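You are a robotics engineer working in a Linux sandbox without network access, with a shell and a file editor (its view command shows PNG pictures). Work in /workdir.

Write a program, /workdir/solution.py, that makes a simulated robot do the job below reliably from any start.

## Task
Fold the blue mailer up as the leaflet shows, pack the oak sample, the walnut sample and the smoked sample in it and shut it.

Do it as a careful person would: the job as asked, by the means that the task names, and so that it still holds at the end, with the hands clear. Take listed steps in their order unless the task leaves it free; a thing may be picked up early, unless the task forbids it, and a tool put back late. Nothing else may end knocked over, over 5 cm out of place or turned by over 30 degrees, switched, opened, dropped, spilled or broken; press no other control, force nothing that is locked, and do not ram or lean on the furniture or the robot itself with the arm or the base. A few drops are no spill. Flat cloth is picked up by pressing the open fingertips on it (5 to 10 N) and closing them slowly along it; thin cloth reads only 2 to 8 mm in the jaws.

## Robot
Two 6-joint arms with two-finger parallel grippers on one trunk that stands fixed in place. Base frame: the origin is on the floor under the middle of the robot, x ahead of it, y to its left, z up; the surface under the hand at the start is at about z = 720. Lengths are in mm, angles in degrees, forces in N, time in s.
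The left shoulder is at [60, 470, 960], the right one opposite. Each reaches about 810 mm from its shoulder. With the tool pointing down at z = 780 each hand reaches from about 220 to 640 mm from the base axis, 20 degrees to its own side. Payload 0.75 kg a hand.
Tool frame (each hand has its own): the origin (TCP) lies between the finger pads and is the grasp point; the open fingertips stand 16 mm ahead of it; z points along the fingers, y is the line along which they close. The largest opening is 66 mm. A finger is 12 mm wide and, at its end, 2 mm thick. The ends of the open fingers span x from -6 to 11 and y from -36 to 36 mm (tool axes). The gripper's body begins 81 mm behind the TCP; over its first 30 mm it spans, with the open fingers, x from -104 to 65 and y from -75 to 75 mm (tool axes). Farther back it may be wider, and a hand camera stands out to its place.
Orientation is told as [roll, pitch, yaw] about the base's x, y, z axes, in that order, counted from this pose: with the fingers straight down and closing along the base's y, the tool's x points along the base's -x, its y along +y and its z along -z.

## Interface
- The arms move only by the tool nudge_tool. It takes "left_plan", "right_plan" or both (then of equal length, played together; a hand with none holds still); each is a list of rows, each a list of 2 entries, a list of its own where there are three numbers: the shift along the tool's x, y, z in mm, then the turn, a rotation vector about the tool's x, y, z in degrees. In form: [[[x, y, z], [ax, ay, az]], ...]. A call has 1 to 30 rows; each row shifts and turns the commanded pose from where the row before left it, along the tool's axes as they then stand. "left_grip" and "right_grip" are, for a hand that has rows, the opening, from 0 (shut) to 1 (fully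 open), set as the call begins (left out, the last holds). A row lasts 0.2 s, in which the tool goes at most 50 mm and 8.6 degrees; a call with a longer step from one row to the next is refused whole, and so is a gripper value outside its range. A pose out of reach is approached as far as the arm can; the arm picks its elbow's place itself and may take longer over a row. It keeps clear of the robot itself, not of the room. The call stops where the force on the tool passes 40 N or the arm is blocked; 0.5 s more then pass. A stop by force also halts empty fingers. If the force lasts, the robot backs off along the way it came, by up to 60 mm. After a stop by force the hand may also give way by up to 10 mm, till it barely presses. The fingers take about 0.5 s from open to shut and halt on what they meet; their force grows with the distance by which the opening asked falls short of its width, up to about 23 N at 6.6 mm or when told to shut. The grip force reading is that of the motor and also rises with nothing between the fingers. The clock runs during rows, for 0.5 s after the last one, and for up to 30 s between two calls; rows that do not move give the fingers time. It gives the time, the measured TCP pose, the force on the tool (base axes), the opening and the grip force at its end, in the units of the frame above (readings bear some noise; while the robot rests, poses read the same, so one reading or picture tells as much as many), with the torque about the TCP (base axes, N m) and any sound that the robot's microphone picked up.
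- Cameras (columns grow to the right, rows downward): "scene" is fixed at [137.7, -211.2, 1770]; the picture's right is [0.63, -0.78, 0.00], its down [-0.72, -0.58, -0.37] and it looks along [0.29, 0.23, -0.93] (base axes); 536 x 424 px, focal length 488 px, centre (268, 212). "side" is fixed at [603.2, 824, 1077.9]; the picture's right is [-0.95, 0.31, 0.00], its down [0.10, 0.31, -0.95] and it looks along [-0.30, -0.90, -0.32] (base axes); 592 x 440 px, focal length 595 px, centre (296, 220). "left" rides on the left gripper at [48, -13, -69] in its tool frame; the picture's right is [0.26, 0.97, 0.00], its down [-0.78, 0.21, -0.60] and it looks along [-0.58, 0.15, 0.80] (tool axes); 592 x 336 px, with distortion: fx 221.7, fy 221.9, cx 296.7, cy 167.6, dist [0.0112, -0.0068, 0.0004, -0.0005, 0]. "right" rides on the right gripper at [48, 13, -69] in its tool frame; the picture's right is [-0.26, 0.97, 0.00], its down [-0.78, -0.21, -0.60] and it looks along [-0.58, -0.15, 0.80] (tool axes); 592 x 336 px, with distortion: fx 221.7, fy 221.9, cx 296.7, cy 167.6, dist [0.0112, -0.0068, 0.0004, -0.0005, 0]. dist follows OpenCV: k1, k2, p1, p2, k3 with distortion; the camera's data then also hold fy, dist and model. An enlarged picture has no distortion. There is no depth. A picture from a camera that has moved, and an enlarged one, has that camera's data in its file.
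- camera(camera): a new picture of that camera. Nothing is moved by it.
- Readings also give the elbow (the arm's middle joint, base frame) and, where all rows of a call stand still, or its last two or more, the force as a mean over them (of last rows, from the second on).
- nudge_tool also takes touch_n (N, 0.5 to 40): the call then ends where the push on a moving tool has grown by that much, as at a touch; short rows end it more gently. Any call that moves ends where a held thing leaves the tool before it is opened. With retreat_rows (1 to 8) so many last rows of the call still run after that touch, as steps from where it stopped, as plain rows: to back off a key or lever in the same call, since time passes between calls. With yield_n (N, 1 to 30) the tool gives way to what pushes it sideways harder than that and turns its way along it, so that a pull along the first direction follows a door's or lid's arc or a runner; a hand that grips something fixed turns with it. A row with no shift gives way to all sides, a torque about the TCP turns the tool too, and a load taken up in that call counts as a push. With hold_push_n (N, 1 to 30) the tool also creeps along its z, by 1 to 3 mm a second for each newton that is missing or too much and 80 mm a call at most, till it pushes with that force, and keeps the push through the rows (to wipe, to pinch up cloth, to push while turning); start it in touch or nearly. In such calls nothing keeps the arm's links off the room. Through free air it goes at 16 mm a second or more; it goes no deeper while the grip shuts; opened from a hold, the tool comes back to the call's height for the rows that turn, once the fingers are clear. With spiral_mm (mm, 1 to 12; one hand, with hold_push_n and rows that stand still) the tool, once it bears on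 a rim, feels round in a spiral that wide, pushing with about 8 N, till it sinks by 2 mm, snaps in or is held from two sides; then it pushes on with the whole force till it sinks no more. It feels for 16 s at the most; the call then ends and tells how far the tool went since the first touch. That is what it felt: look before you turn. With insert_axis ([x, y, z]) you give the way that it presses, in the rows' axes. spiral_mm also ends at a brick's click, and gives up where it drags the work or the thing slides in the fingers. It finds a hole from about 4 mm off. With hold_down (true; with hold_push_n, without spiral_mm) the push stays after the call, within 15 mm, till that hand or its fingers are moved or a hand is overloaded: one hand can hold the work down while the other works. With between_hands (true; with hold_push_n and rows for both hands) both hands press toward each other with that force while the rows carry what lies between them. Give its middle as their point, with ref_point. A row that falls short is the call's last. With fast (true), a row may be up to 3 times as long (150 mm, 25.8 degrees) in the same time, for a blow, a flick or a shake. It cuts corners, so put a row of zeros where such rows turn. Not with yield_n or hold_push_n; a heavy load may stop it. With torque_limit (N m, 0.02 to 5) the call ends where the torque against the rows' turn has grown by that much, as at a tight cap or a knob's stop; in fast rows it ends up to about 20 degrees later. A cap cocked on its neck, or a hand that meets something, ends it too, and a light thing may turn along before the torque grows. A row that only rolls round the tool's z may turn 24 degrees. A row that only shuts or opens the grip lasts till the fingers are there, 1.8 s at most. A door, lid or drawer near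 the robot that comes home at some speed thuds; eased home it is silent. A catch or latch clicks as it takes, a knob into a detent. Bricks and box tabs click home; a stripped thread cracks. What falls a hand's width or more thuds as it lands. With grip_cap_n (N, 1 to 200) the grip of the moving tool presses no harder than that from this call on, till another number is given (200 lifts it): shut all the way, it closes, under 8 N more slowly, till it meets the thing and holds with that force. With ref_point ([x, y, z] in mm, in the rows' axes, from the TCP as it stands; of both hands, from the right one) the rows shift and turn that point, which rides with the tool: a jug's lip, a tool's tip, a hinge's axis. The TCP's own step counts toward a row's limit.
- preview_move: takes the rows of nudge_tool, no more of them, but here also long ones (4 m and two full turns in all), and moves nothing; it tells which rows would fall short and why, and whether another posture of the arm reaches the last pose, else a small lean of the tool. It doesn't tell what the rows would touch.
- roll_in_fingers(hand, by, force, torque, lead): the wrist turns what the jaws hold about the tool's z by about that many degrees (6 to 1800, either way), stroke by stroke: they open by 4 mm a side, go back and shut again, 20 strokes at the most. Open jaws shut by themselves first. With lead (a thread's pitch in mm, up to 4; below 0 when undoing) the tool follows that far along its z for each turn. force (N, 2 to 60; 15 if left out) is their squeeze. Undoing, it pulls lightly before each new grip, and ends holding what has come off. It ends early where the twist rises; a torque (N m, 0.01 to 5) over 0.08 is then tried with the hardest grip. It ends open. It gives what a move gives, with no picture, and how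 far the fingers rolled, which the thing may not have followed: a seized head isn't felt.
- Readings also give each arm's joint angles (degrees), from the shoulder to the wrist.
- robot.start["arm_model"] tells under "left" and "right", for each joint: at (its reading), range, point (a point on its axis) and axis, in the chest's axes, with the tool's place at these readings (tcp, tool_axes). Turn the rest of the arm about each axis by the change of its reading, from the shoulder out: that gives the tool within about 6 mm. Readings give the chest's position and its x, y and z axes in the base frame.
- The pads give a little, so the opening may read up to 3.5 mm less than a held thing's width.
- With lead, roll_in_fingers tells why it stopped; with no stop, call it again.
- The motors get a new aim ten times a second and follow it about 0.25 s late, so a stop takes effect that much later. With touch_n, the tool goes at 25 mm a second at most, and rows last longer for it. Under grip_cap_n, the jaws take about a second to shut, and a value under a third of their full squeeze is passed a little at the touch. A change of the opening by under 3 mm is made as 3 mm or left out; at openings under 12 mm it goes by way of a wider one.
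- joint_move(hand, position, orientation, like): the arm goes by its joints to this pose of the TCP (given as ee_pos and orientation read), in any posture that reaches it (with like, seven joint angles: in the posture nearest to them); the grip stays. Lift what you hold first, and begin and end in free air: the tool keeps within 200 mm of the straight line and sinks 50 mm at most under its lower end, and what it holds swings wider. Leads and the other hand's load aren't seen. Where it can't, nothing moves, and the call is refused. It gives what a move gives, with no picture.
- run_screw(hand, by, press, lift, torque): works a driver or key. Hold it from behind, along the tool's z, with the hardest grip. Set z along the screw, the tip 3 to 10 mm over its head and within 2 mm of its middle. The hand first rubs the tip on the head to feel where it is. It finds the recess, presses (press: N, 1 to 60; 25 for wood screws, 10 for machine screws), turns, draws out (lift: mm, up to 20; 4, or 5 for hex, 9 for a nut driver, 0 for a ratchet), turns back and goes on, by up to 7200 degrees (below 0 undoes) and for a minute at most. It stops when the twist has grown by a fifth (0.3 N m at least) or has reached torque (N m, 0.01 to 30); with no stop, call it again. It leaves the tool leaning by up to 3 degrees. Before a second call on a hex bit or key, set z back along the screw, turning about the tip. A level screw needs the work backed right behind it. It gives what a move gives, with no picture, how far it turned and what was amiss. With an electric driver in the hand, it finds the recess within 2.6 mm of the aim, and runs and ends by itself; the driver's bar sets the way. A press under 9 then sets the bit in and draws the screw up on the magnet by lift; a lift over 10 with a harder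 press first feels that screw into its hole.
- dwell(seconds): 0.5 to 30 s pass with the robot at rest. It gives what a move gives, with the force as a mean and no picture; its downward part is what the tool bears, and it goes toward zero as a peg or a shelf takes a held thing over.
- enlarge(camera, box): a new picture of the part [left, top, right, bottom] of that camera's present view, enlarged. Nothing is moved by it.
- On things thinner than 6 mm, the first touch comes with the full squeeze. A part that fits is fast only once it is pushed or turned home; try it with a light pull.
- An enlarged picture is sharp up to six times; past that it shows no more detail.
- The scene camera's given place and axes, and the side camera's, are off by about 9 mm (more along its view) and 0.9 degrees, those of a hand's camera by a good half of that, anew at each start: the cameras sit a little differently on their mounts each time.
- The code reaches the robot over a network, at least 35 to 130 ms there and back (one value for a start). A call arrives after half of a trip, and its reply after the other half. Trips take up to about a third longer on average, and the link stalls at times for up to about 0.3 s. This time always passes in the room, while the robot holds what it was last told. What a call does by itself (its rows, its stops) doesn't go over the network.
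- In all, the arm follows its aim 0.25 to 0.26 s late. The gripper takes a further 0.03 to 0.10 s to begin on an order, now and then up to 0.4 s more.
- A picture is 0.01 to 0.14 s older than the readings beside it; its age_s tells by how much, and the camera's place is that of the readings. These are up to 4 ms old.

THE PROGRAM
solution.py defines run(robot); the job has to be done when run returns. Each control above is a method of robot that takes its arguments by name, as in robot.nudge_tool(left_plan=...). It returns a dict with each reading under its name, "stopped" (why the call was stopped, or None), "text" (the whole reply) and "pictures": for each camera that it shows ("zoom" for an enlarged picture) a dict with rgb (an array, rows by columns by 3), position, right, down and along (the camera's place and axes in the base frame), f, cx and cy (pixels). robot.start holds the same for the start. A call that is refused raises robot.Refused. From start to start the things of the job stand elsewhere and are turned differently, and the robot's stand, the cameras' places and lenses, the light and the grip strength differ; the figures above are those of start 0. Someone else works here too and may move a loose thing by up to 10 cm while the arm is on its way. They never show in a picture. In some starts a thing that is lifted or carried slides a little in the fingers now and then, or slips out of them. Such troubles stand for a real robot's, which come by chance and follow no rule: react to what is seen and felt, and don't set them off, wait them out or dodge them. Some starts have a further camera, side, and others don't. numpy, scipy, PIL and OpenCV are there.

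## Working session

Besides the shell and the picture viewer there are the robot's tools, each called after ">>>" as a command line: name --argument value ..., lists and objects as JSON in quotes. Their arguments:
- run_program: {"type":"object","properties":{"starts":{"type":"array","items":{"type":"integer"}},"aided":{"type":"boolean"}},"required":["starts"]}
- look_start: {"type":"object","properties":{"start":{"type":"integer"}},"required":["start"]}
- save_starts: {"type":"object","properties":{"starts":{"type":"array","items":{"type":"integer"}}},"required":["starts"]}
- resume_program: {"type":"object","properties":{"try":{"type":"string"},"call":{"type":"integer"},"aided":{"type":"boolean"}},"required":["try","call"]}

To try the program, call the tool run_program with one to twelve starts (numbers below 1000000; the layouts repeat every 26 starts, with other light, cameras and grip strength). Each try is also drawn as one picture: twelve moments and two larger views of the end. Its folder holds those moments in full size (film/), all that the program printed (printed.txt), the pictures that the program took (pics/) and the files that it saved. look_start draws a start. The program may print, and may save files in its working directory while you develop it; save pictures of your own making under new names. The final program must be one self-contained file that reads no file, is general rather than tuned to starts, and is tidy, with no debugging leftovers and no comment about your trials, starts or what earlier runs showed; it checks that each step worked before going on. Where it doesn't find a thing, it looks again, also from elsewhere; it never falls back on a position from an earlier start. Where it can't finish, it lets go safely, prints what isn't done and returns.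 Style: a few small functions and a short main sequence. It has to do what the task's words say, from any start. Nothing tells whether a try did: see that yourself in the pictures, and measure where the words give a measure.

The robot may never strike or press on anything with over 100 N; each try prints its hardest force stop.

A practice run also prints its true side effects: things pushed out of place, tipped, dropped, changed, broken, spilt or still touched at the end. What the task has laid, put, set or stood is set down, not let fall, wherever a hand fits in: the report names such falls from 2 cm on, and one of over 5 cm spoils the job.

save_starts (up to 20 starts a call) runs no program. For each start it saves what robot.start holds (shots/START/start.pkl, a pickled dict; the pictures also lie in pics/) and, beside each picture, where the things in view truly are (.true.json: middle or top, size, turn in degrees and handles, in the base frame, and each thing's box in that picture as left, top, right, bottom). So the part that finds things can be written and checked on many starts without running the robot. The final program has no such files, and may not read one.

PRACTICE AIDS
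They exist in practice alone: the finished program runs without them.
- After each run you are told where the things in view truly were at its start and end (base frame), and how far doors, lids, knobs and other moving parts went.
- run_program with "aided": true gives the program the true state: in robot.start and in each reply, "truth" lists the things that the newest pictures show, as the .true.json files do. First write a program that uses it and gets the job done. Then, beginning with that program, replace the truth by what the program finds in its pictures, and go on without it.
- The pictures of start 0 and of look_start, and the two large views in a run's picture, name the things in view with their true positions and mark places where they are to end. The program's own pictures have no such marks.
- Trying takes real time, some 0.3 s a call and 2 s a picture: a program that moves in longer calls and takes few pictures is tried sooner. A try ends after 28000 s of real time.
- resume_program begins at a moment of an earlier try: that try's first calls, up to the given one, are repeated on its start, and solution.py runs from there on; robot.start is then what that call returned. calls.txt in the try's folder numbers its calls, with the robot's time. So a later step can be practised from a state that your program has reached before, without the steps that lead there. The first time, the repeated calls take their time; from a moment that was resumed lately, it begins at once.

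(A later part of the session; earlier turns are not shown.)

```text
truly, parts that move: blue mailer left back ear turns from 90 (shut) to 0 (open) degrees: 0 at the start, -27.8 to 156.4 on the way, 89.5 at the end; blue mailer left lid wing turns from 90 (shut) to 0 (open) degrees: 0 at the start, 0 to 154.8 on the way, 90.1 at the end; blue mailer left inner wall turns from 90 (shut) to 0 (open) degrees: -0 at the start, -0 to 112.4 on the way, 87.1 at the end; blue mailer left wall top turns from 90 (shut) to 0 (open) degrees: -0 at the start, -0.6 to 92.7 on the way, 92.2 at the end; blue mailer left outer wall turns from 90 (shut) to 0 (open) degrees: -0 at the start, -0.7 to 90.4 on the way, 89.6 at the end; blue mailer right back ear turns from 90 (shut) to 0 (open) degrees: 0 at the start, -27.8 to 152 on the way, 89.5 at the end; blue mailer right outer wall turns from 90 (shut) to 0 (open) degrees: -0 at the start, -0 to 90.4 on the way, 89.6 at the end; blue mailer right wall top turns from 90 (shut) to 0 (open) degrees: -0 at the start, -0.2 to 98.5 on the way, 82.6 at the end
The mailer is folded, packed and shut.

start 179: the program ran to its end; ended at 1987 s after 909 calls; force stops 1, the hardest at 40 N; side effects: none; picture: runs/075_start179/film.png
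truly, at the start (base frame, mm): blue mailer middle [271.0, -57.0, 721.0], turned -98.0 degrees; oak sample middle [397.0, 197.0, 728.0], turned 79.0 degrees; blue mailer inside top [275.0, -58.0, 723.0], turned -98.0 degrees; walnut sample middle [520.0, 133.0, 728.0], turned 56.0 degrees; smoked sample middle [345.0, -311.0, 728.0], turned 122.0 degrees; blue mailer left inner wall middle [296.0, 127.0, 721.0], turned to -0.0 degrees (shut 90.0, open 0.0); blue mailer left wall top middle [292.0, 94.0, 721.0], turned to -0.0 degrees (shut 90.0, open 0.0); blue mailer left back ear middle [365.0, 38.0, 721.0], turned to 0.0 degrees (shut 90.0, open 0.0); blue mailer right back ear middle [336.0, -175.0, 721.0], turned to 0.0 degrees (shut 90.0, open 0.0); blue mailer right lid wing middle [418.0, -178.0, 721.0], turned to 0.0 degrees (shut 90.0, open 0.0); blue mailer left outer wall middle [287.0, 60.0, 721.0], turned to -0.0 degrees (shut 90.0, open 0.0); blue mailer left lid wing middle [445.0, 19.0, 721.0], turned to 0.0 degrees (shut 90.0, open 0.0); blue mailer back wall middle [352.0, -69.0, 721.0], turned to -0.0 degrees (shut 90.0, open 0.0); blue mailer lid middle [432.0, -80.0, 721.0], turned to -0.0 degrees (shut 90.0, open 0.0); blue mailer right outer wall middle [255.0, -175.0, 721.0], turned to -0.0 degrees (shut 90.0, open 0.0); blue mailer right wall top middle [250.0, -209.0, 721.0], turned to -0.0 degrees (shut 90.0, open 0.0)
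truly, at the end (base frame, mm): blue mailer middle [362.0, -3.0, 721.0], turned -94.0 degrees; oak sample middle [368.0, 31.0, 731.0], turned -11.0 degrees; blue mailer inside top [366.0, -4.0, 723.0], turned -94.0 degrees; walnut sample middle [359.0, -21.0, 731.0], turned -4.0 degrees; smoked sample middle [360.0, -3.0, 747.0], turned 175.0 degrees; blue mailer left wall top middle [368.0, 82.0, 782.0], turned to 94.4 degrees (shut 90.0, open 0.0); blue mailer right wall top middle [356.0, -88.0, 783.0], turned to 81.1 degrees (shut 90.0, open 0.0); blue mailer left outer wall middle [368.0, 85.0, 752.0], turned to 89.6 degrees (shut 90.0, open 0.0); blue mailer left front ear middle [339.0, 84.0, 751.0], turned to 89.4 degrees (shut 90.0, open 0.0); blue mailer right outer wall middle [355.0, -92.0, 752.0], turned to 89.6 degrees (shut 90.0, open 0.0); blue mailer left inner wall middle [368.0, 78.0, 752.0], turned to 84.9 degrees (shut 90.0, open 0.0); blue mailer left lid wing middle [368.0, 72.0, 758.0], turned to 92.3 degrees (shut 90.0, open 0.0); blue mailer right inner wall middle [356.0, -85.0, 754.0], turned to 98.1 degrees (shut 90.0, open 0.0); blue mailer right front ear middle [326.0, -86.0, 751.0], turned to 89.5 degrees (shut 90.0, open 0.0); blue mailer right back ear middle [384.0, -90.0, 750.0], turned to 89.5 degrees (shut 90.0, open 0.0); blue mailer right lid wing middle [358.0, -80.0, 758.0], turned to 91.3 degrees (shut 90.0, open 0.0)
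truly, parts that move: blue mailer left inner wall turns from 90 (shut) to 0 (open) degrees: -0 at the start, -0 to 107.8 on the way, 84.9 at the end; blue mailer left wall top turns from 90 (shut) to 0 (open) degrees: -0 at the start, -0.6 to 98.4 on the way, 94.4 at the end; blue mailer left back ear turns from 90 (shut) to 0 (open) degrees: 0 at the start, -33.4 to 151.7 on the way, 89.5 at the end; blue mailer right back ear turns from 90 (shut) to 0 (open) degrees: 0 at the start, -33.4 to 148 on the way, 89.5 at the end; blue mailer right lid wing turns from 90 (shut) to 0 (open) degrees: 0 at the start, -16.6 to 154.4 on the way, 91.3 at the end; blue mailer left outer wall turns from 90 (shut) to 0 (open) degrees: -0 at the start, -0.6 to 90.4 on the way, 89.6 at the end; blue mailer left lid wing turns from 90 (shut) to 0 (open) degrees: 0 at the start, 0 to 158.4 on the way, 92.3 at the end; blue mailer back wall turns from 90 (shut) to 0 (open) degrees: -0 at the start, -0 to 149.7 on the way, 91.1 at the end
lift front: stopped in row 8 (left hand): the force on the tool passed its limit at 40 N (the readings are from after the stop); the commanded pose is now the measured one
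The mailer is folded, packed and shut.
```

```bash
cd /workdir && cat src/*.py | cmp - solution.py && echo same && ls runs/075_start175 && ls runs/075_start175/pics | tail -20 && cat runs/075_start175/printed.txt
```

```text
same
calls.txt
film
film.png
pics
printed.txt
solution.py
782_zoom.json
782_zoom.png
790_right.json
790_right.png
792_right.json
792_right.png
794_zoom.json
794_zoom.png
824_right.json
824_right.png
826_right.json
826_right.png
828_zoom.json
828_zoom.png
829_right.json
829_right.png
831_right.json
831_right.png
833_zoom.json
833_zoom.png
The mailer is folded, packed and shut.
```

View /workdir/runs/075_start175/film.png

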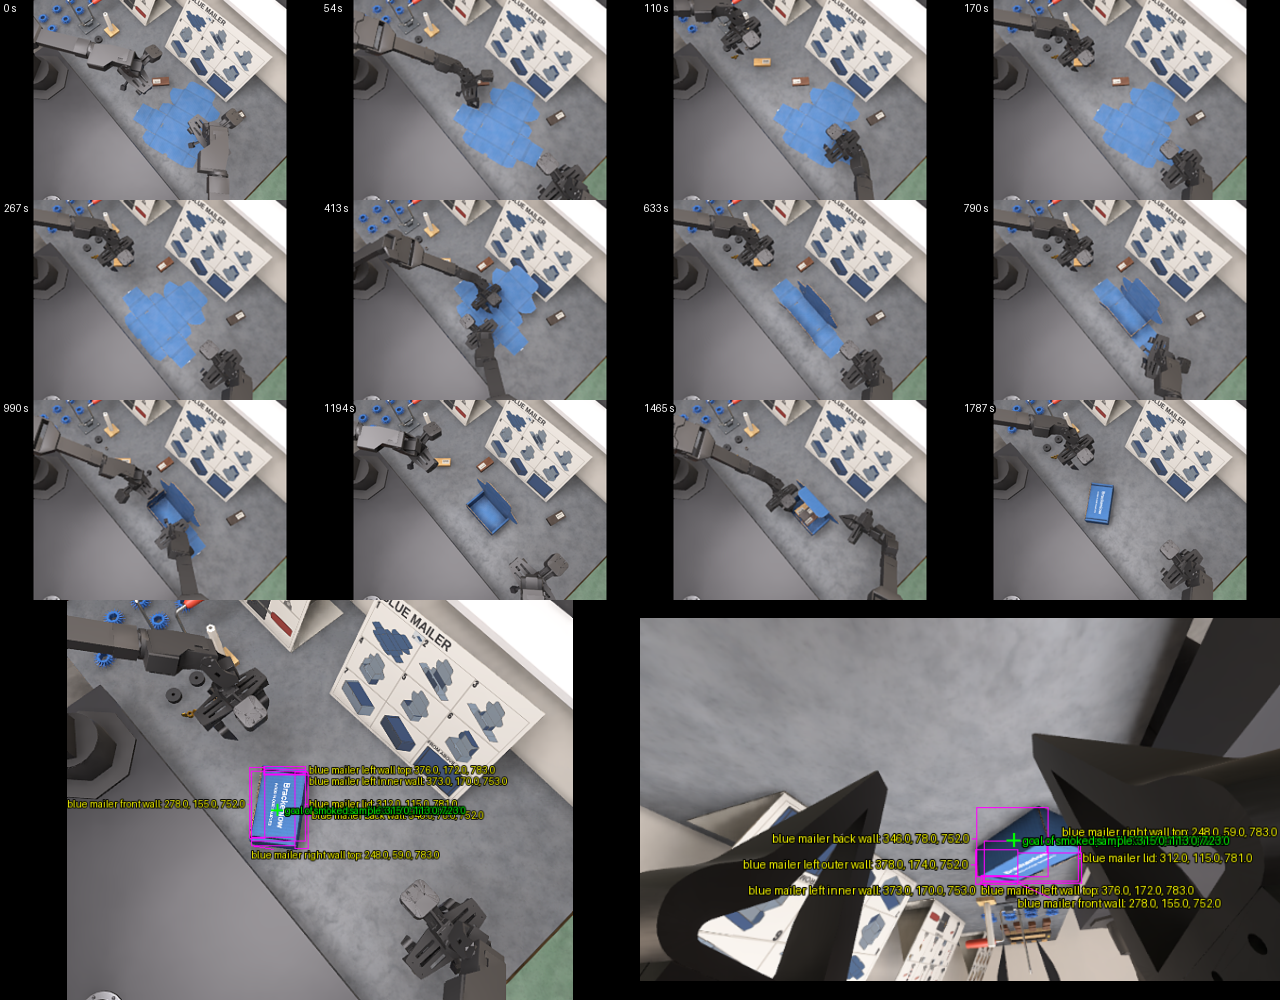

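```bash
cd /workdir && ls runs/075_start175/pics | grep png | tail -30 && tail -130 runs/075_start175/calls.txt | cut -c1-220
```

```text
695_right.png
697_zoom.png
705_right.png
706_zoom.png
718_right.png
720_right.png
722_zoom.png
734_right.png
736_right.png
738_zoom.png
743_right.png
744_zoom.png
751_left.png
752_zoom.png
763_left.png
766_left.png
768_zoom.png
773_left.png
774_zoom.png
781_right.png
782_zoom.png
790_right.png
792_right.png
794_zoom.png
824_right.png
826_right.png
828_zoom.png
829_right.png
831_right.png
833_zoom.png
644 1447.1 s nudge_tool
645 1448.5 s nudge_tool
646 1450.3 s nudge_tool
647 1451.6 s nudge_tool
648 1452.6 s nudge_tool
649 1452.7 s camera
650 1452.8 s enlarge
651 1460.1 s nudge_tool
652 1463.1 s nudge_tool
653 1465.3 s nudge_tool
654 1472.0 s nudge_tool
655 1474.5 s nudge_tool
656 1480.1 s dwell
657 1482.5 s nudge_tool
658 1484.2 s nudge_tool
659 1490.9 s nudge_tool
660 1492.2 s nudge_tool
661 1492.3 s camera
662 1497.3 s nudge_tool
663 1497.4 s camera
664 1502.4 s nudge_tool
665 1502.5 s enlarge
666 1514.4 s nudge_tool
667 1517.4 s nudge_tool
668 1519.5 s nudge_tool
669 1526.2 s nudge_tool
670 1528.8 s nudge_tool
671 1534.4 s dwell
672 1536.7 s nudge_tool
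673 1538.5 s nudge_tool
674 1545.1 s nudge_tool
675 1546.5 s nudge_tool
676 1546.6 s camera
677 1551.6 s nudge_tool
678 1551.6 s camera
679 1556.6 s nudge_tool
680 1556.7 s enlarge
681 1561.9 s nudge_tool
682 1563.3 s nudge_tool
683 1565.9 s nudge_tool
684 1571.1 s nudge_tool
685 1571.1 s camera
686 1571.2 s enlarge
687 1576.7 s nudge_tool
688 1579.1 s nudge_tool
689 1579.8 s nudge_tool
690 1581.2 s nudge_tool
691 1583.0 s nudge_tool
692 1584.0 s nudge_tool
693 1584.0 s camera
694 1584.1 s enlarge
695 1591.1 s nudge_tool
696 1594.0 s nudge_tool
697 1596.2 s nudge_tool
698 1602.8 s nudge_tool
699 1605.4 s nudge_tool
700 1611.0 s dwell
701 1613.6 s nudge_tool
702 1615.4 s nudge_tool
703 1622.0 s nudge_tool
704 1623.3 s nudge_tool
705 1623.4 s camera
706 1628.6 s nudge_tool
707 1628.6 s camera
708 1633.6 s nudge_tool
709 1633.7 s enlarge
710 1640.2 s nudge_tool
711 1641.6 s nudge_tool
712 1644.2 s nudge_tool
713 1649.6 s nudge_tool
714 1649.6 s camera
715 1649.7 s enlarge
716 1656.2 s nudge_tool
717 1657.7 s nudge_tool
718 1658.5 s nudge_tool
719 1659.3 s nudge_tool
720 1660.9 s nudge_tool
721 1661.9 s nudge_tool
722 1661.9 s camera
723 1662.0 s enlarge
724 1666.0 s nudge_tool
725 1668.8 s nudge_tool
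726 1675.4 s nudge_tool
727 1681.0 s dwell
728 1684.5 s nudge_tool
729 1687.8 s nudge_tool
730 1690.3 s nudge_tool
731 1690.4 s camera
732 1695.4 s nudge_tool
733 1695.5 s camera
734 1700.5 s nudge_tool
735 1700.5 s enlarge
736 1706.6 s nudge_tool
737 1710.2 s nudge_tool
738 1711.0 s nudge_tool
739 1711.8 s nudge_tool
740 1712.5 s nudge_tool
741 1713.3 s nudge_tool
742 1714.5 s nudge_tool
743 1716.0 s nudge_tool
744 1717.6 s nudge_tool
745 1719.4 s nudge_tool
746 1721.2 s nudge_tool
747 1722.8 s nudge_tool
748 1727.5 s nudge_tool
749 1729.8 s nudge_tool
750 1731.0 s nudge_tool
751 1732.5 s nudge_tool
752 1735.6 s nudge_tool
753 1736.7 s nudge_tool
754 1742.2 s dwell
755 1743.2 s nudge_tool
756 1745.8 s nudge_tool
757 1749.6 s nudge_tool
758 1750.7 s nudge_tool
759 1751.6 s nudge_tool
760 1752.6 s nudge_tool
761 1754.2 s nudge_tool
762 1759.8 s nudge_tool
763 1762.0 s nudge_tool
764 1762.0 s camera
765 1767.0 s nudge_tool
766 1767.1 s camera
767 1772.1 s nudge_tool
768 1772.2 s enlarge
769 1776.8 s camera
770 1781.8 s nudge_tool
771 1781.9 s camera
772 1786.9 s nudge_tool
773 1787.0 s enlarge
```

```bash
cd /workdir && cat src/h_folding.py src/i_main.py
```

```text
# ---------------------------------------------------------------- holding the mailer

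def hold_down(hand, spot, push, width):
    """Press the card on the table with the fingertips."""
    hand.fly(shift(spot, z=90), width)
    hand.go(shift(spot, z=9), 30)
    hand.settle()
    hand.go(spot, 3)
    hand.press((0, 0, push[2]))
    hand.press(push)


def let_up(hand):
    hand.press(STILL)
    hand.go(shift(hand.at(), z=6), 6)
    hand.back_off(30, 100)
    hand.home()


def stands_at(mailer, station):
    distance, angle = gap(mailer.place, station)
    return distance < 10 and angle < 2.5


def drag(hands, station, spot):
    """Drag the blank to a station, with a fingertip of each hand on it."""
    def tips(place, height=0.0):
        return {hand.name: pose(hand.placed(aimed((*spot, 5.5 + height)), place)[:3, 3],
                                hand.placed(aimed(STILL, 25), BENCH)[:3, :3]) for hand in hands}

    rig, start, down = hands[0].rig, hands[0].eyes.mailer.place, np.array([0, 0, -5.0])
    marks = [tips(between(start, station, share)) for share in np.linspace(0, 1, 9)]
    paths = {name: np.array([mark[name] for mark in marks]) for name in HANDS}
    leads = {name: [down + 3 * unit(step) for step in np.diff(path[:, :3, 3], axis=0)] for name, path in paths.items()}
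    rig.travel(tips(start, 70), dict.fromkeys(HANDS, 0))
    rig.move(tips(start, 8))
    rig.settle(*HANDS, within=2)
    rig.move(marks[0], 3)
    rig.move({name: path[[0, *range(9), -1, -1]] for name, path in paths.items()}, 8,
             pushes={name: [down, lead[0], *lead, lead[-1], down] for name, lead in leads.items()})
    rig.move({name: [path[-1], shift(path[-1], z=70)] for name, path in paths.items()}, 15,
             pushes=dict.fromkeys(HANDS, STILL))
    hands[0].eyes.mailer.place = station
    both_fly(hands, HOME)


def slide(left, right, station):
    """Slide the blank to a station, with the fingertips as far apart as the robot's stand lets them be."""
    eyes = left.eyes
    right.look()
    for _ in range(5):
        if not stands_at(eyes.mailer, station):
            spots = [(u, v) for u, v in ((170, 10), (130, 25), (110, 75), (100, 150))
                     if carry(eyes.mailer.place, [(u, v, 0), (-u, v, 0)])[:, 0].min() > 285]
            drag((left, right), station, (spots + [(100, 165)])[0])
            right.look()
    if not stands_at(eyes.mailer, station):
        raise Trouble("the blank does not slide to its place")


def pinch_wall(hand, way_in, width, force):
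    """Take the front wall between the fingers, bring the box to the bench and press it down there."""
    hand.fly(way_in[0], width)
    hand.go(way_in[1:-1])
    hand.settle()
    hand.go(way_in[-1], 8)
    hand.grip(0, 5)
    if not stands_at(hand.eyes.mailer, BENCH):
        hand.eyes.mailer.place = BENCH
        hand.go(way_in[-1], 6)
    hand.press((0, 0, -force))


def unpinch_wall(hand, way_in):
    hand.press(STILL)
    hand.grip(24, 3)
    hand.go(way_in[-2::-1])
    hand.home()


UPRIGHT_PINCH = [aimed((150, -60, 130), 18, 0, -180), aimed((56, -51.5, 90), 18, 0, -180),
                 aimed((46, -51.5, 36), 18, 0, -180)]
LEANING_PINCH = [aimed(spot, 37) for spot in ((176, -61.5, 99), (76, -51.5, 89), (59, -51.5, 75), (46, -51.5, 49))]


def hold_front(hand):
    pinch_wall(hand, UPRIGHT_PINCH, 62, 10)
    hand.folds["front"] = 90.0
    hand.other.look()


def release_front(hand):
    unpinch_wall(hand, UPRIGHT_PINCH)


# ---------------------------------------------------------------- the front and back walls

def catch_edge(hand, panel, point, out, twist, tilt, push, lift):
    """Give a crease its first set: the edge sticks to a finger that pushes against it, and is lifted.

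    The finger ends just over the table under the edge. Gives the point of the edge that it took.
    """
    def at(spot, angle=0):
        return finger(swung(panel, spot, angle), out, twist, 10 + angle / 8, tilt, OPENING)

    outward, edge, top = heading(out), np.array([*point, 0.0]), 40
    hand.fly(at(edge + 7 * outward + (0, 0, 70)), OPENING)
    hand.go(at(edge + 7 * outward + (0, 0, 7)))
    hand.settle()
    hand.go(at(edge + 7 * outward), 3)
    hand.press((0, 0, -4))
    edge[2] = np.clip((hand.at() - at(edge))[2, 3], -4, 4)
    hand.go(at(edge), 1, (0, 0, -2) - push * outward)

    def grab(angle):
        force = (0, 0, lift * min(angle / 10, 1)) - push * outward
        return swung(panel, edge + force, angle) - swung(panel, edge, angle)

    hand.sweep(partial(at, edge), 0, top, 4, grab, 7)
    hand.sweep(partial(at, edge), top, 15, 5, lambda angle: -0.8 * push * outward * (angle - 15) / (top - 15))
    hand.go([at(edge + 14 * outward, 15), at(edge + 14 * outward + (0, 0, 1.8))], 5)
    hand.go(at(edge - 5 * outward + (0, 0, 1.8)), 4)
    return edge


def arc_push(side, force):
    """The push that folds the front (side -1) or the back (side 1) wall, which grows downward past upright."""
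    return lambda angle: (0, -side * force * sin(angle), force * cos(angle) - np.interp(angle, (130, 152), (0, 6)))


def lift_back(hand, failures):
    edge = catch_edge(hand, "back", (92, 200.8), 71, -19, 20, 4 + failures % 3, 1.2 + 0.3 * (failures % 3))

    def under(angle):
        deeper = min(angle, 60) / 6
        return finger(swung("back", edge + (deeper - 2, -7 - deeper, 0), angle), 71, -19, 10, 20 + angle / 10, OPENING)

    hand.sweep(under, 1, 92, 10, arc_push(1, 1.6))
    hand.wait()
    hand.sweep(under, 92, 35)
    hand.go([shift(under(35), 70, 0, 10), shift(under(35), 100, -100, 40)])


def lift_front(hand, failures):
    edge = catch_edge(hand, "front", (22, -112.8), -90, 0, 24, 9 + failures % 3, 3.5)

    def under(angle):
        deeper = min(angle, 60) / 6
        return finger(swung("front", edge + (3.5 * deeper, 5 + deeper, -1), angle), -90, 0, 10, 24 + deeper, OPENING)

    hand.sweep(under, 2, 105, 10, arc_push(-1, 3))
    hand.wait()
    hand.sweep(under, 105, 45)
    hand.go(shift(under(45), 30, -4, 70))


def crease_front(hand, failures):
    """Fold the front wall far over, so that it springs back to upright."""
    def behind(angle):
        radius = np.interp(angle, (60, 85, 100, 140), (47, 55, 55, 47))
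        return finger(swung("front", (-25, -51.5 - radius, -0.7), angle), -90, 0, 10, 20, 40)

    start, top = min(hand.folds["front"] - 30, 55), 147 + failures ** 2
    entry = shift(behind(start), y=-8)
    hand.fly(shift(entry, 20, 0, 70), 40)
    hand.go([shift(entry, z=45), entry], 15)
    hand.sweep(behind, start, 128, 10, arc_push(-1, 3))
    hand.sweep(behind, 128, top, 0.8, arc_push(-1, 3), 6)
    hand.wait(6)
    hand.sweep(behind, top, 66)
    hand.go(shift(behind(66), 30, 0, 70))


def behind_back(angle, across=95, radius=128, lean=10, width=0):
    """A finger behind the back wall or what hangs on it, by default the wing."""
    return finger(swung("back", (across, 51.5 + radius, -1), angle), 90, 0, lean,
                  np.interp(across, (70, 95), (10, 25)), width)


def push_back(hand, start, top, width=0):
    """Get a finger behind the wing and fold the back wall with it."""
    behind = partial(behind_back, width=width)
    hand.fly(shift(behind(start), x=80), width)
    hand.go(behind(start), 10)
    hand.sweep(behind, start, top, 12, arc_push(1, 1.5))


def leave_back(hand, top, end, width=0):
    behind = partial(behind_back, width=width)
    hand.sweep(behind, top, end, 12)
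    hand.go(shift(behind(end), x=80))


def crease_back(hand, failures):
    """Fold the back wall far over, so that it springs back to upright."""
    if hand.folds["back"] < 68:
        push_back(hand, hand.folds["back"] - 10, 130, 50)
        hand.wait(3)
        leave_back(hand, 130, 58, 50)
    top, push, low = 150 + 3 * failures, arc_push(1, 3), partial(behind_back, across=62, radius=48, lean=25)
    push_back(hand, 55, 130)
    hand.go([behind_back(132, 70, 110, 20), low(132)], 8, [arc_push(1, 1.5)(130), push(130)])
    hand.sweep(low, 132, top, 0.8, push, 6)
    hand.insist(push(top), 14)
    hand.wait(6)
    hand.go([low(132), behind_back(130, 70, 110, 20), behind_back(130)], 8, STILL)
    leave_back(hand, 130, 70)


def right_back(hand, failures):
    """Stand the back wall up again, as far as its ears let it go."""
    push_back(hand, min(hand.folds["back"] - 16, 62), 98)
    hand.wait(2 + 3 * failures)
    leave_back(hand, 98, 70)


def fold_wall(left, right, station, hold, action, expected, least):
    """Work on a wall with the right hand, while the left holds the blank down, till the wall rests folded."""
    wall = next(iter(expected))
    for failures in range(6):
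        slide(left, right, station)
        if left.attempt(hold_down, *hold):
            right.look()
            right.attempt(action, failures)
            let_up(left)
        right.look(expected)
        if right.folds[wall] >= least:
            return
    raise Trouble(f"the {wall} wall rests at {right.folds[wall]:.0f} degrees")


def raise_back(left, right):
    fold_wall(left, right, NEAR, (aimed((0, -20, 5), 30), (0, 0, -12), 60), lift_back, {"back": 45}, 28)


def raise_front(left, right):
    fold_wall(left, right, FAR, (aimed((-8, 26, 5.5), 40), (0, -4, -16), 36), lift_front, {"front": 58}, 40)


def crease_walls(left, right):
    fold_wall(left, right, FAR, (aimed((180, 8, 5), 35), (0, -2, -15), 60), crease_front,
              {"front": 90, "left front ear": -25, "right front ear": -25}, 83)
    fold_wall(left, right, BENCH, (aimed((185, 0, 5), 30), (0, 0, -14), 60), crease_back,
              {"back": 88, "front": 82, "left back ear": -25, "right back ear": -25}, 83)


# ---------------------------------------------------------------- ears and side walls

def swing_flap(hand, pose_at, push_at, start, top, most):
    """Fold an ear or a wing far in with the shut fingers, so that it springs back to square."""
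    hand.fly(pose_at(start) @ pose((0, 0, -110)), 0)
    hand.go(pose_at(start), 15)
    hand.sweep(pose_at, start, top, 6, push_at)
    hand.insist(push_at(top), most)
    hand.wait()
    hand.sweep(pose_at, top, 70)
    hand.go(shift(pose_at(70), 80, 0, 15), 15)


def fold_ear(hand, wall):
    ear, side = f"right {wall} ear", 1 if wall == "back" else -1

    def behind(angle):
        twist = np.interp(angle, (-60, 60, 150), (15, -22, -30) if side > 0 else (0, -5, 2))
        out = np.interp(angle, (-40, 20), (1, 0))
        return aimed(carry(hand.frame(ear, {ear: angle}), (117 + 8 * out, side * (67.5 + 12 * out), -5)),
                     48, twist, twist)

    def swing_ear(hand, failures):
        start, top = min(hand.folds[f"{hand.name} {wall} ear"], -15) - 28, (153 if side > 0 else 158) + 3 * failures
        swing_flap(hand, behind, lambda angle: 1.5 * hand.frame(ear, {ear: angle})[:3, 2], start, top, 3 + failures)

    hand.fold(swing_ear, {f"{hand.name} {wall} ear": 88, wall: hand.folds[wall]}, 80)


def fold_ears(left, right):
    for hand in (right, left):
        hand.other.look()
        hold_front(hand.other)
        fold_ear(hand, "back")
        fold_ear(hand, "front")
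        if hand is right:
            release_front(left)


def raise_side(hand, failures):
    """While the other hand lifts the mailer a little, get a finger under the side flap, and stand the flap up."""
    def under(angle, off=-2):
        lean, depth = np.interp(angle, (0, 90), (35, 25)), np.interp(angle, (0, 30, 70), (9, 10, 20))
        spot = swung("right outer", (215, -12, 0), angle) + (off - depth * sin(lean), 0, -depth * cos(lean))
        return finger(spot, 0, -90, lean, 0, OPENING)

    holder, held = hand.other, hand.other.arm.aim()
    hand.fly(shift(under(5, 18), z=80), OPENING)
    holder.press(STILL)
    hand.rig.move({holder.name: shift(held, z=20 + 4 * failures)}, 4)
    hand.go(shift(under(5, 18), z=8))
    hand.settle()
    hand.go([under(5, 18), under(5)], 4)
    hand.go(under(9), 4, (-1, 0, 1))
    hand.rig.move({holder.name: held}, 4)
    holder.press((0, 0, -10))
    hand.sweep(under, 9, 90, 10, lambda angle: (-1.5, 0, 1.2 * cos(angle)))
    hand.wait(2)
    hand.sweep(lambda angle: under(angle, 0), 90, 42)
    hand.go([shift(under(42, 0), 30, 0, 20), aimed((240, -20, 150), 5)])


def astride(across, height, width, lean=0):
    """The open hand over a side wall, with its inner finger's tip at a point."""
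    return finger((across, -6, height), 180, 90, -lean, -12, width)


def roll_side(hand):
    """Push the side wall upright and roll its inner half over the ears, till the hand is astride the wall."""
    def rolled(angle):
        return astride(85 - 38 * sin(angle) + 4 * cos(angle), 63 + 38 * cos(angle) + 4 * sin(angle), 60, 12)

    hand.fly(astride(215, 150, 60, 5), 60)
    hand.go(astride(210, 60, 60, 12))
    hand.go([astride(*spot, 60, 12) for spot in ((165, 78), (140, 95), (110, 105), (94, 103))], 8, (-1, 0, 0))
    hand.go([rolled(angle) for angle in (15, 30, 45, 60, 75)], 6, (-1.5, 0, -2))
    release_front(hand.other)
    hand.go([rolled(90), astride(43, 48, 60, 8), astride(42, 35, 60)], 4, (0, 0, -2))


def latch_side(hand):
    """Squeeze the two halves of the wall together and slide down them, till the tab is in its slot."""
    for width, height in ((48, 33), (38, 24), (30, 17)):
        hand.go(astride(90 - width, height, width), 4, (0, 0, -3), width)
    for depth in (13, 10, 8, 8):
        hand.go(astride(64, depth, 26), 4, (0, 0, -4), 26)
        hand.insist((0, 0, -1), 14)
        hand.press(STILL)
        hand.go(astride(85, depth, 0), 3, width=0)
        hand.grip(0, 3)
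        hand.grip(0, grip_cap_n=7)
        hand.go(astride(85, 4, 0), 1, (0, 0, -8))
        hand.press(STILL)
        hand.grip(26, 1, grip_cap_n=200)
        if "click" in hand.rig.heard:
            break
    hand.go(astride(52, 14, 62), 8, width=62)
    hand.go([astride(45, 30, 62), astride(40, 90, 62)], 10)
    hand.go(astride(190, 120, 62), 30)


def close_side(hand):
    roll_side(hand)
    latch_side(hand)


def fold_side(hand):
    """With the other hand on the front wall, make one side wall; that hand ends clear."""
    outer, top, inner = (f"{hand.name} {panel}" for panel in ("outer", "top", "inner"))
    for _ in range(3):
        hand.fold(right_back, {"back": 87}, 83)
        hand.fold(raise_side, {outer: 48}, 25)
        hand.rig.heard = ""
        hand.attempt(close_side)
        if hand.other.arm.width < 10:
            release_front(hand.other)
        if "click" in hand.rig.heard:
            hand.eyes.lock({outer: 90, top: 88, inner: 92, "front": 89.5,
                            f"{hand.name} front ear": 90, f"{hand.name} back ear": 90})
            hand.look({"back": 89}, 8)
            return
        hand.look({outer: 60, top: 55, inner: 55}, 40)
        hold_front(hand.other)
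    raise Trouble(f"the {hand.name} wall's tab does not catch")


def fold_sides(left, right):
    fold_side(left)
    hold_front(left)
    fold_side(right)


# ---------------------------------------------------------------- the lid

def bend_tuck(hand, failures):
    """Take the tuck flap by its end from the side and roll it over."""
    def pinched(angle):
        return hand.frame("tuck", {"tuck": angle}) @ pose((54, 248, 1.5), [(0, 0, -1), (1, 0, 0), (0, -1, 0)])

    start, top = hand.folds["tuck"], 140 + 4 * failures
    hand.fly(aimed((260, 0, 190), 15))
    hand.fly(shift(pinched(start), 110, 0, 30), 44)
    hand.go([shift(pinched(start), 70, 0, 8), pinched(start)], 15)
    hand.settle()
    hand.grip(0, 5)
    hand.sweep(pinched, start, top)
    hand.wait()
    hand.sweep(pinched, top, 72)
    hand.grip(20)
    hand.go([shift(pinched(72), 40), shift(pinched(72), 130, 0, 30)], 15)
    hand.fly(aimed((260, 0, 170), 25))


def swing_wing(hand, failures):
    def frame(angle):
        give = np.interp(angle, (-20, 10, 55, 90, 130), (0, 11, 11, 4, -3))
        return hand.frame("right wing", {"right wing": angle, "lid": hand.folds["lid"] + give})

    def behind(angle):
        twist = np.interp(angle, (-30, 60, 150), (15, 0, -20))
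        return aimed(carry(frame(angle), (np.interp(angle, (40, 110), (120, 115)), 159.4, -5)), 65, twist, twist)

    swing_flap(hand, behind, lambda angle: np.interp(angle, (-20, 10), (0, 3)) * frame(angle)[:3, 2], -40,
               153 + 2 * failures, 8)


def bend_flaps(left, right):
    right.look()
    right.fold(bend_tuck, {"tuck": 65, "lid": 0}, 52)
    for hand in (right, left):
        pinch_wall(hand.other, LEANING_PINCH, 26, 8)
        hand.look()
        hand.fold(swing_wing, {f"{hand.name} wing": 90, "lid": 0}, 84)
        unpinch_wall(hand.other, LEANING_PINCH)
        hand.look()


def crease_lid(hand, failures):
    """Push the lid over, with the tuck flap still outside, so that it stays half shut."""
    def behind(angle):
        return finger(carry(hand.frame("lid", {"lid": angle}), (0, 192, -2)), 90, 0,
                      np.interp(angle, (0, 60), (12, 0)), np.interp(angle, (0, 80), (36, 18)))

    start, top = hand.folds["lid"] - 14, 76 + 4 * failures
    hand.fly(aimed((200, 80, 170), 25), 0)
    hand.go(behind(start))
    hand.sweep(behind, start, top, 5, lambda angle: (0, -2 * cos(angle), -2 * sin(angle) - 1), 6)
    hand.wait()
    hand.sweep(behind, top, 30, 6)
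    hand.go([shift(behind(30), 10, 10, 40), aimed((200, 40, 190), 20)])


def round_corner(hand, lid, tuck):
    """The hand over the corner between lid and tuck flap, with a fingertip on each, and the opening for that."""
    folds = {"lid": lid, "tuck": tuck}
    front = carry(hand.frame("tuck", folds), (-10, 245, 0))
    _, along, up = carry(hand.frame("lid", folds), (-10, 186, 0)) - front
    return finger(front, -90, 0, np.degrees(np.arctan2(up, along)), 22, np.hypot(up, along)), np.hypot(up, along)


def lead_tuck(hand, failures):
    """Bend the tuck flap under the lid till it meets the wings, and lead it in behind the front wall."""
    def inward(lid, tuck, force):
        return force * hand.frame("tuck", {"lid": lid, "tuck": tuck})[:3, 2]

    rest, tight, force = np.array([hand.folds["lid"], hand.folds["tuck"]]), 112, 3 + 0.5 * failures
    start, width = round_corner(hand, *rest - (0, 4))
    hand.fly(aimed((200, 0, 190), 20), width)
    hand.go([shift(start, z=50), shift(start, z=8)])
    hand.settle()
    hand.go(start, 3)
    for share, gain in ((0.1, 0.8), (0.3, 0.5), (0.55, 0), (0.8, 0), (1, 0)):
        folds = rest + ((42, tight) - rest) * share
        squeezed, width = round_corner(hand, *folds)
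        hand.go([squeezed] * 2, 3, inward(*folds, force * share ** 2), width)
        hand.arm.learn(gain)
    angles = (50, 58, 66)
    hand.go([round_corner(hand, lid, tight)[0] for lid in angles], 3, [inward(lid, tight, force) for lid in angles])


def tuck_in(hand, failures):
    """Lead the tuck flap in, and press the lid home with the finger that lies on it."""
    def on_lid(angle, width):
        spot = carry(hand.frame("lid", {"lid": angle}), (-10, 186, 0))
        return finger(spot, 90, 0, np.interp(angle, (66, 90), (-32, -5)), 22, width)

    lead_tuck(hand, failures)
    for angle, width in ((68, 38), (71, 46), (75, 56)):
        hand.go(on_lid(angle, width), 3, STILL, width)
    hand.go([on_lid(82, 56), on_lid(90, 56)], 3, (0, 0, -3))
    hand.press((0, 0, -10))
    hand.wait()
    hand.press(STILL)
    hand.go(shift(on_lid(90, 56), z=20), 2)
    hand.go([shift(on_lid(90, 56), z=90), aimed((200, 0, 170), 15)])


def hold_side(hand):
    """Lay the flank of a finger lightly on the side wall's top: pressed hard, it would cut in and stick."""
    spot = finger((84, -12, 66), 0, -90, 71)
    hand.fly(shift(spot, 90, 0, 50), 0)
    hand.go(shift(spot, 6, 0, 10))
    hand.settle()
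    hand.go([shift(spot, z=4), spot], 3)
    hand.press((0, 0, -10))


def shut_lid(left, right):
    for failures in range(4):
        hold_side(left)
        right.look()
        right.fold(crease_lid, {"lid": 45, "tuck": right.folds["tuck"]}, 33)
        right.attempt(tuck_in, failures)
        let_up(left)
        right.look({"lid": 90, "tuck": 88})
        if right.folds["lid"] >= 83:
            return
    raise Trouble("the lid does not stay shut")

# ---------------------------------------------------------------- the job

STEPS = [
    ("finding the blank", calibrate),
    ("making room", clear_the_bench),
    ("raising the back wall", raise_back),
    ("raising the front wall", raise_front),
    ("creasing them", crease_walls),
    ("folding the ears in", fold_ears),
    ("making the side walls", fold_sides),
    *((f"packing the {wood} sample", partial(pack, wood=wood)) for wood in WOODS),
    ("bending the tuck flap and the wings", bend_flaps),
    ("shutting the lid", shut_lid),
]


def run(robot):
    eyes = Eyes(Rig(robot))
    left, right = Hand("left", eyes), Hand("right", eyes)
    left.other, right.other = right, left
    for number, (_, step) in enumerate(STEPS):
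        try:
            step(left, right)
        except (Trouble, robot.Refused) as trouble:
            for hand in (right, left):
                with suppress(Trouble, robot.Refused):
                    hand.withdraw()
            print(f"Stopped, because {trouble}. Not done:", "; ".join(name for name, _ in STEPS[number:]))
            return
    print("The mailer is folded, packed and shut.")
```

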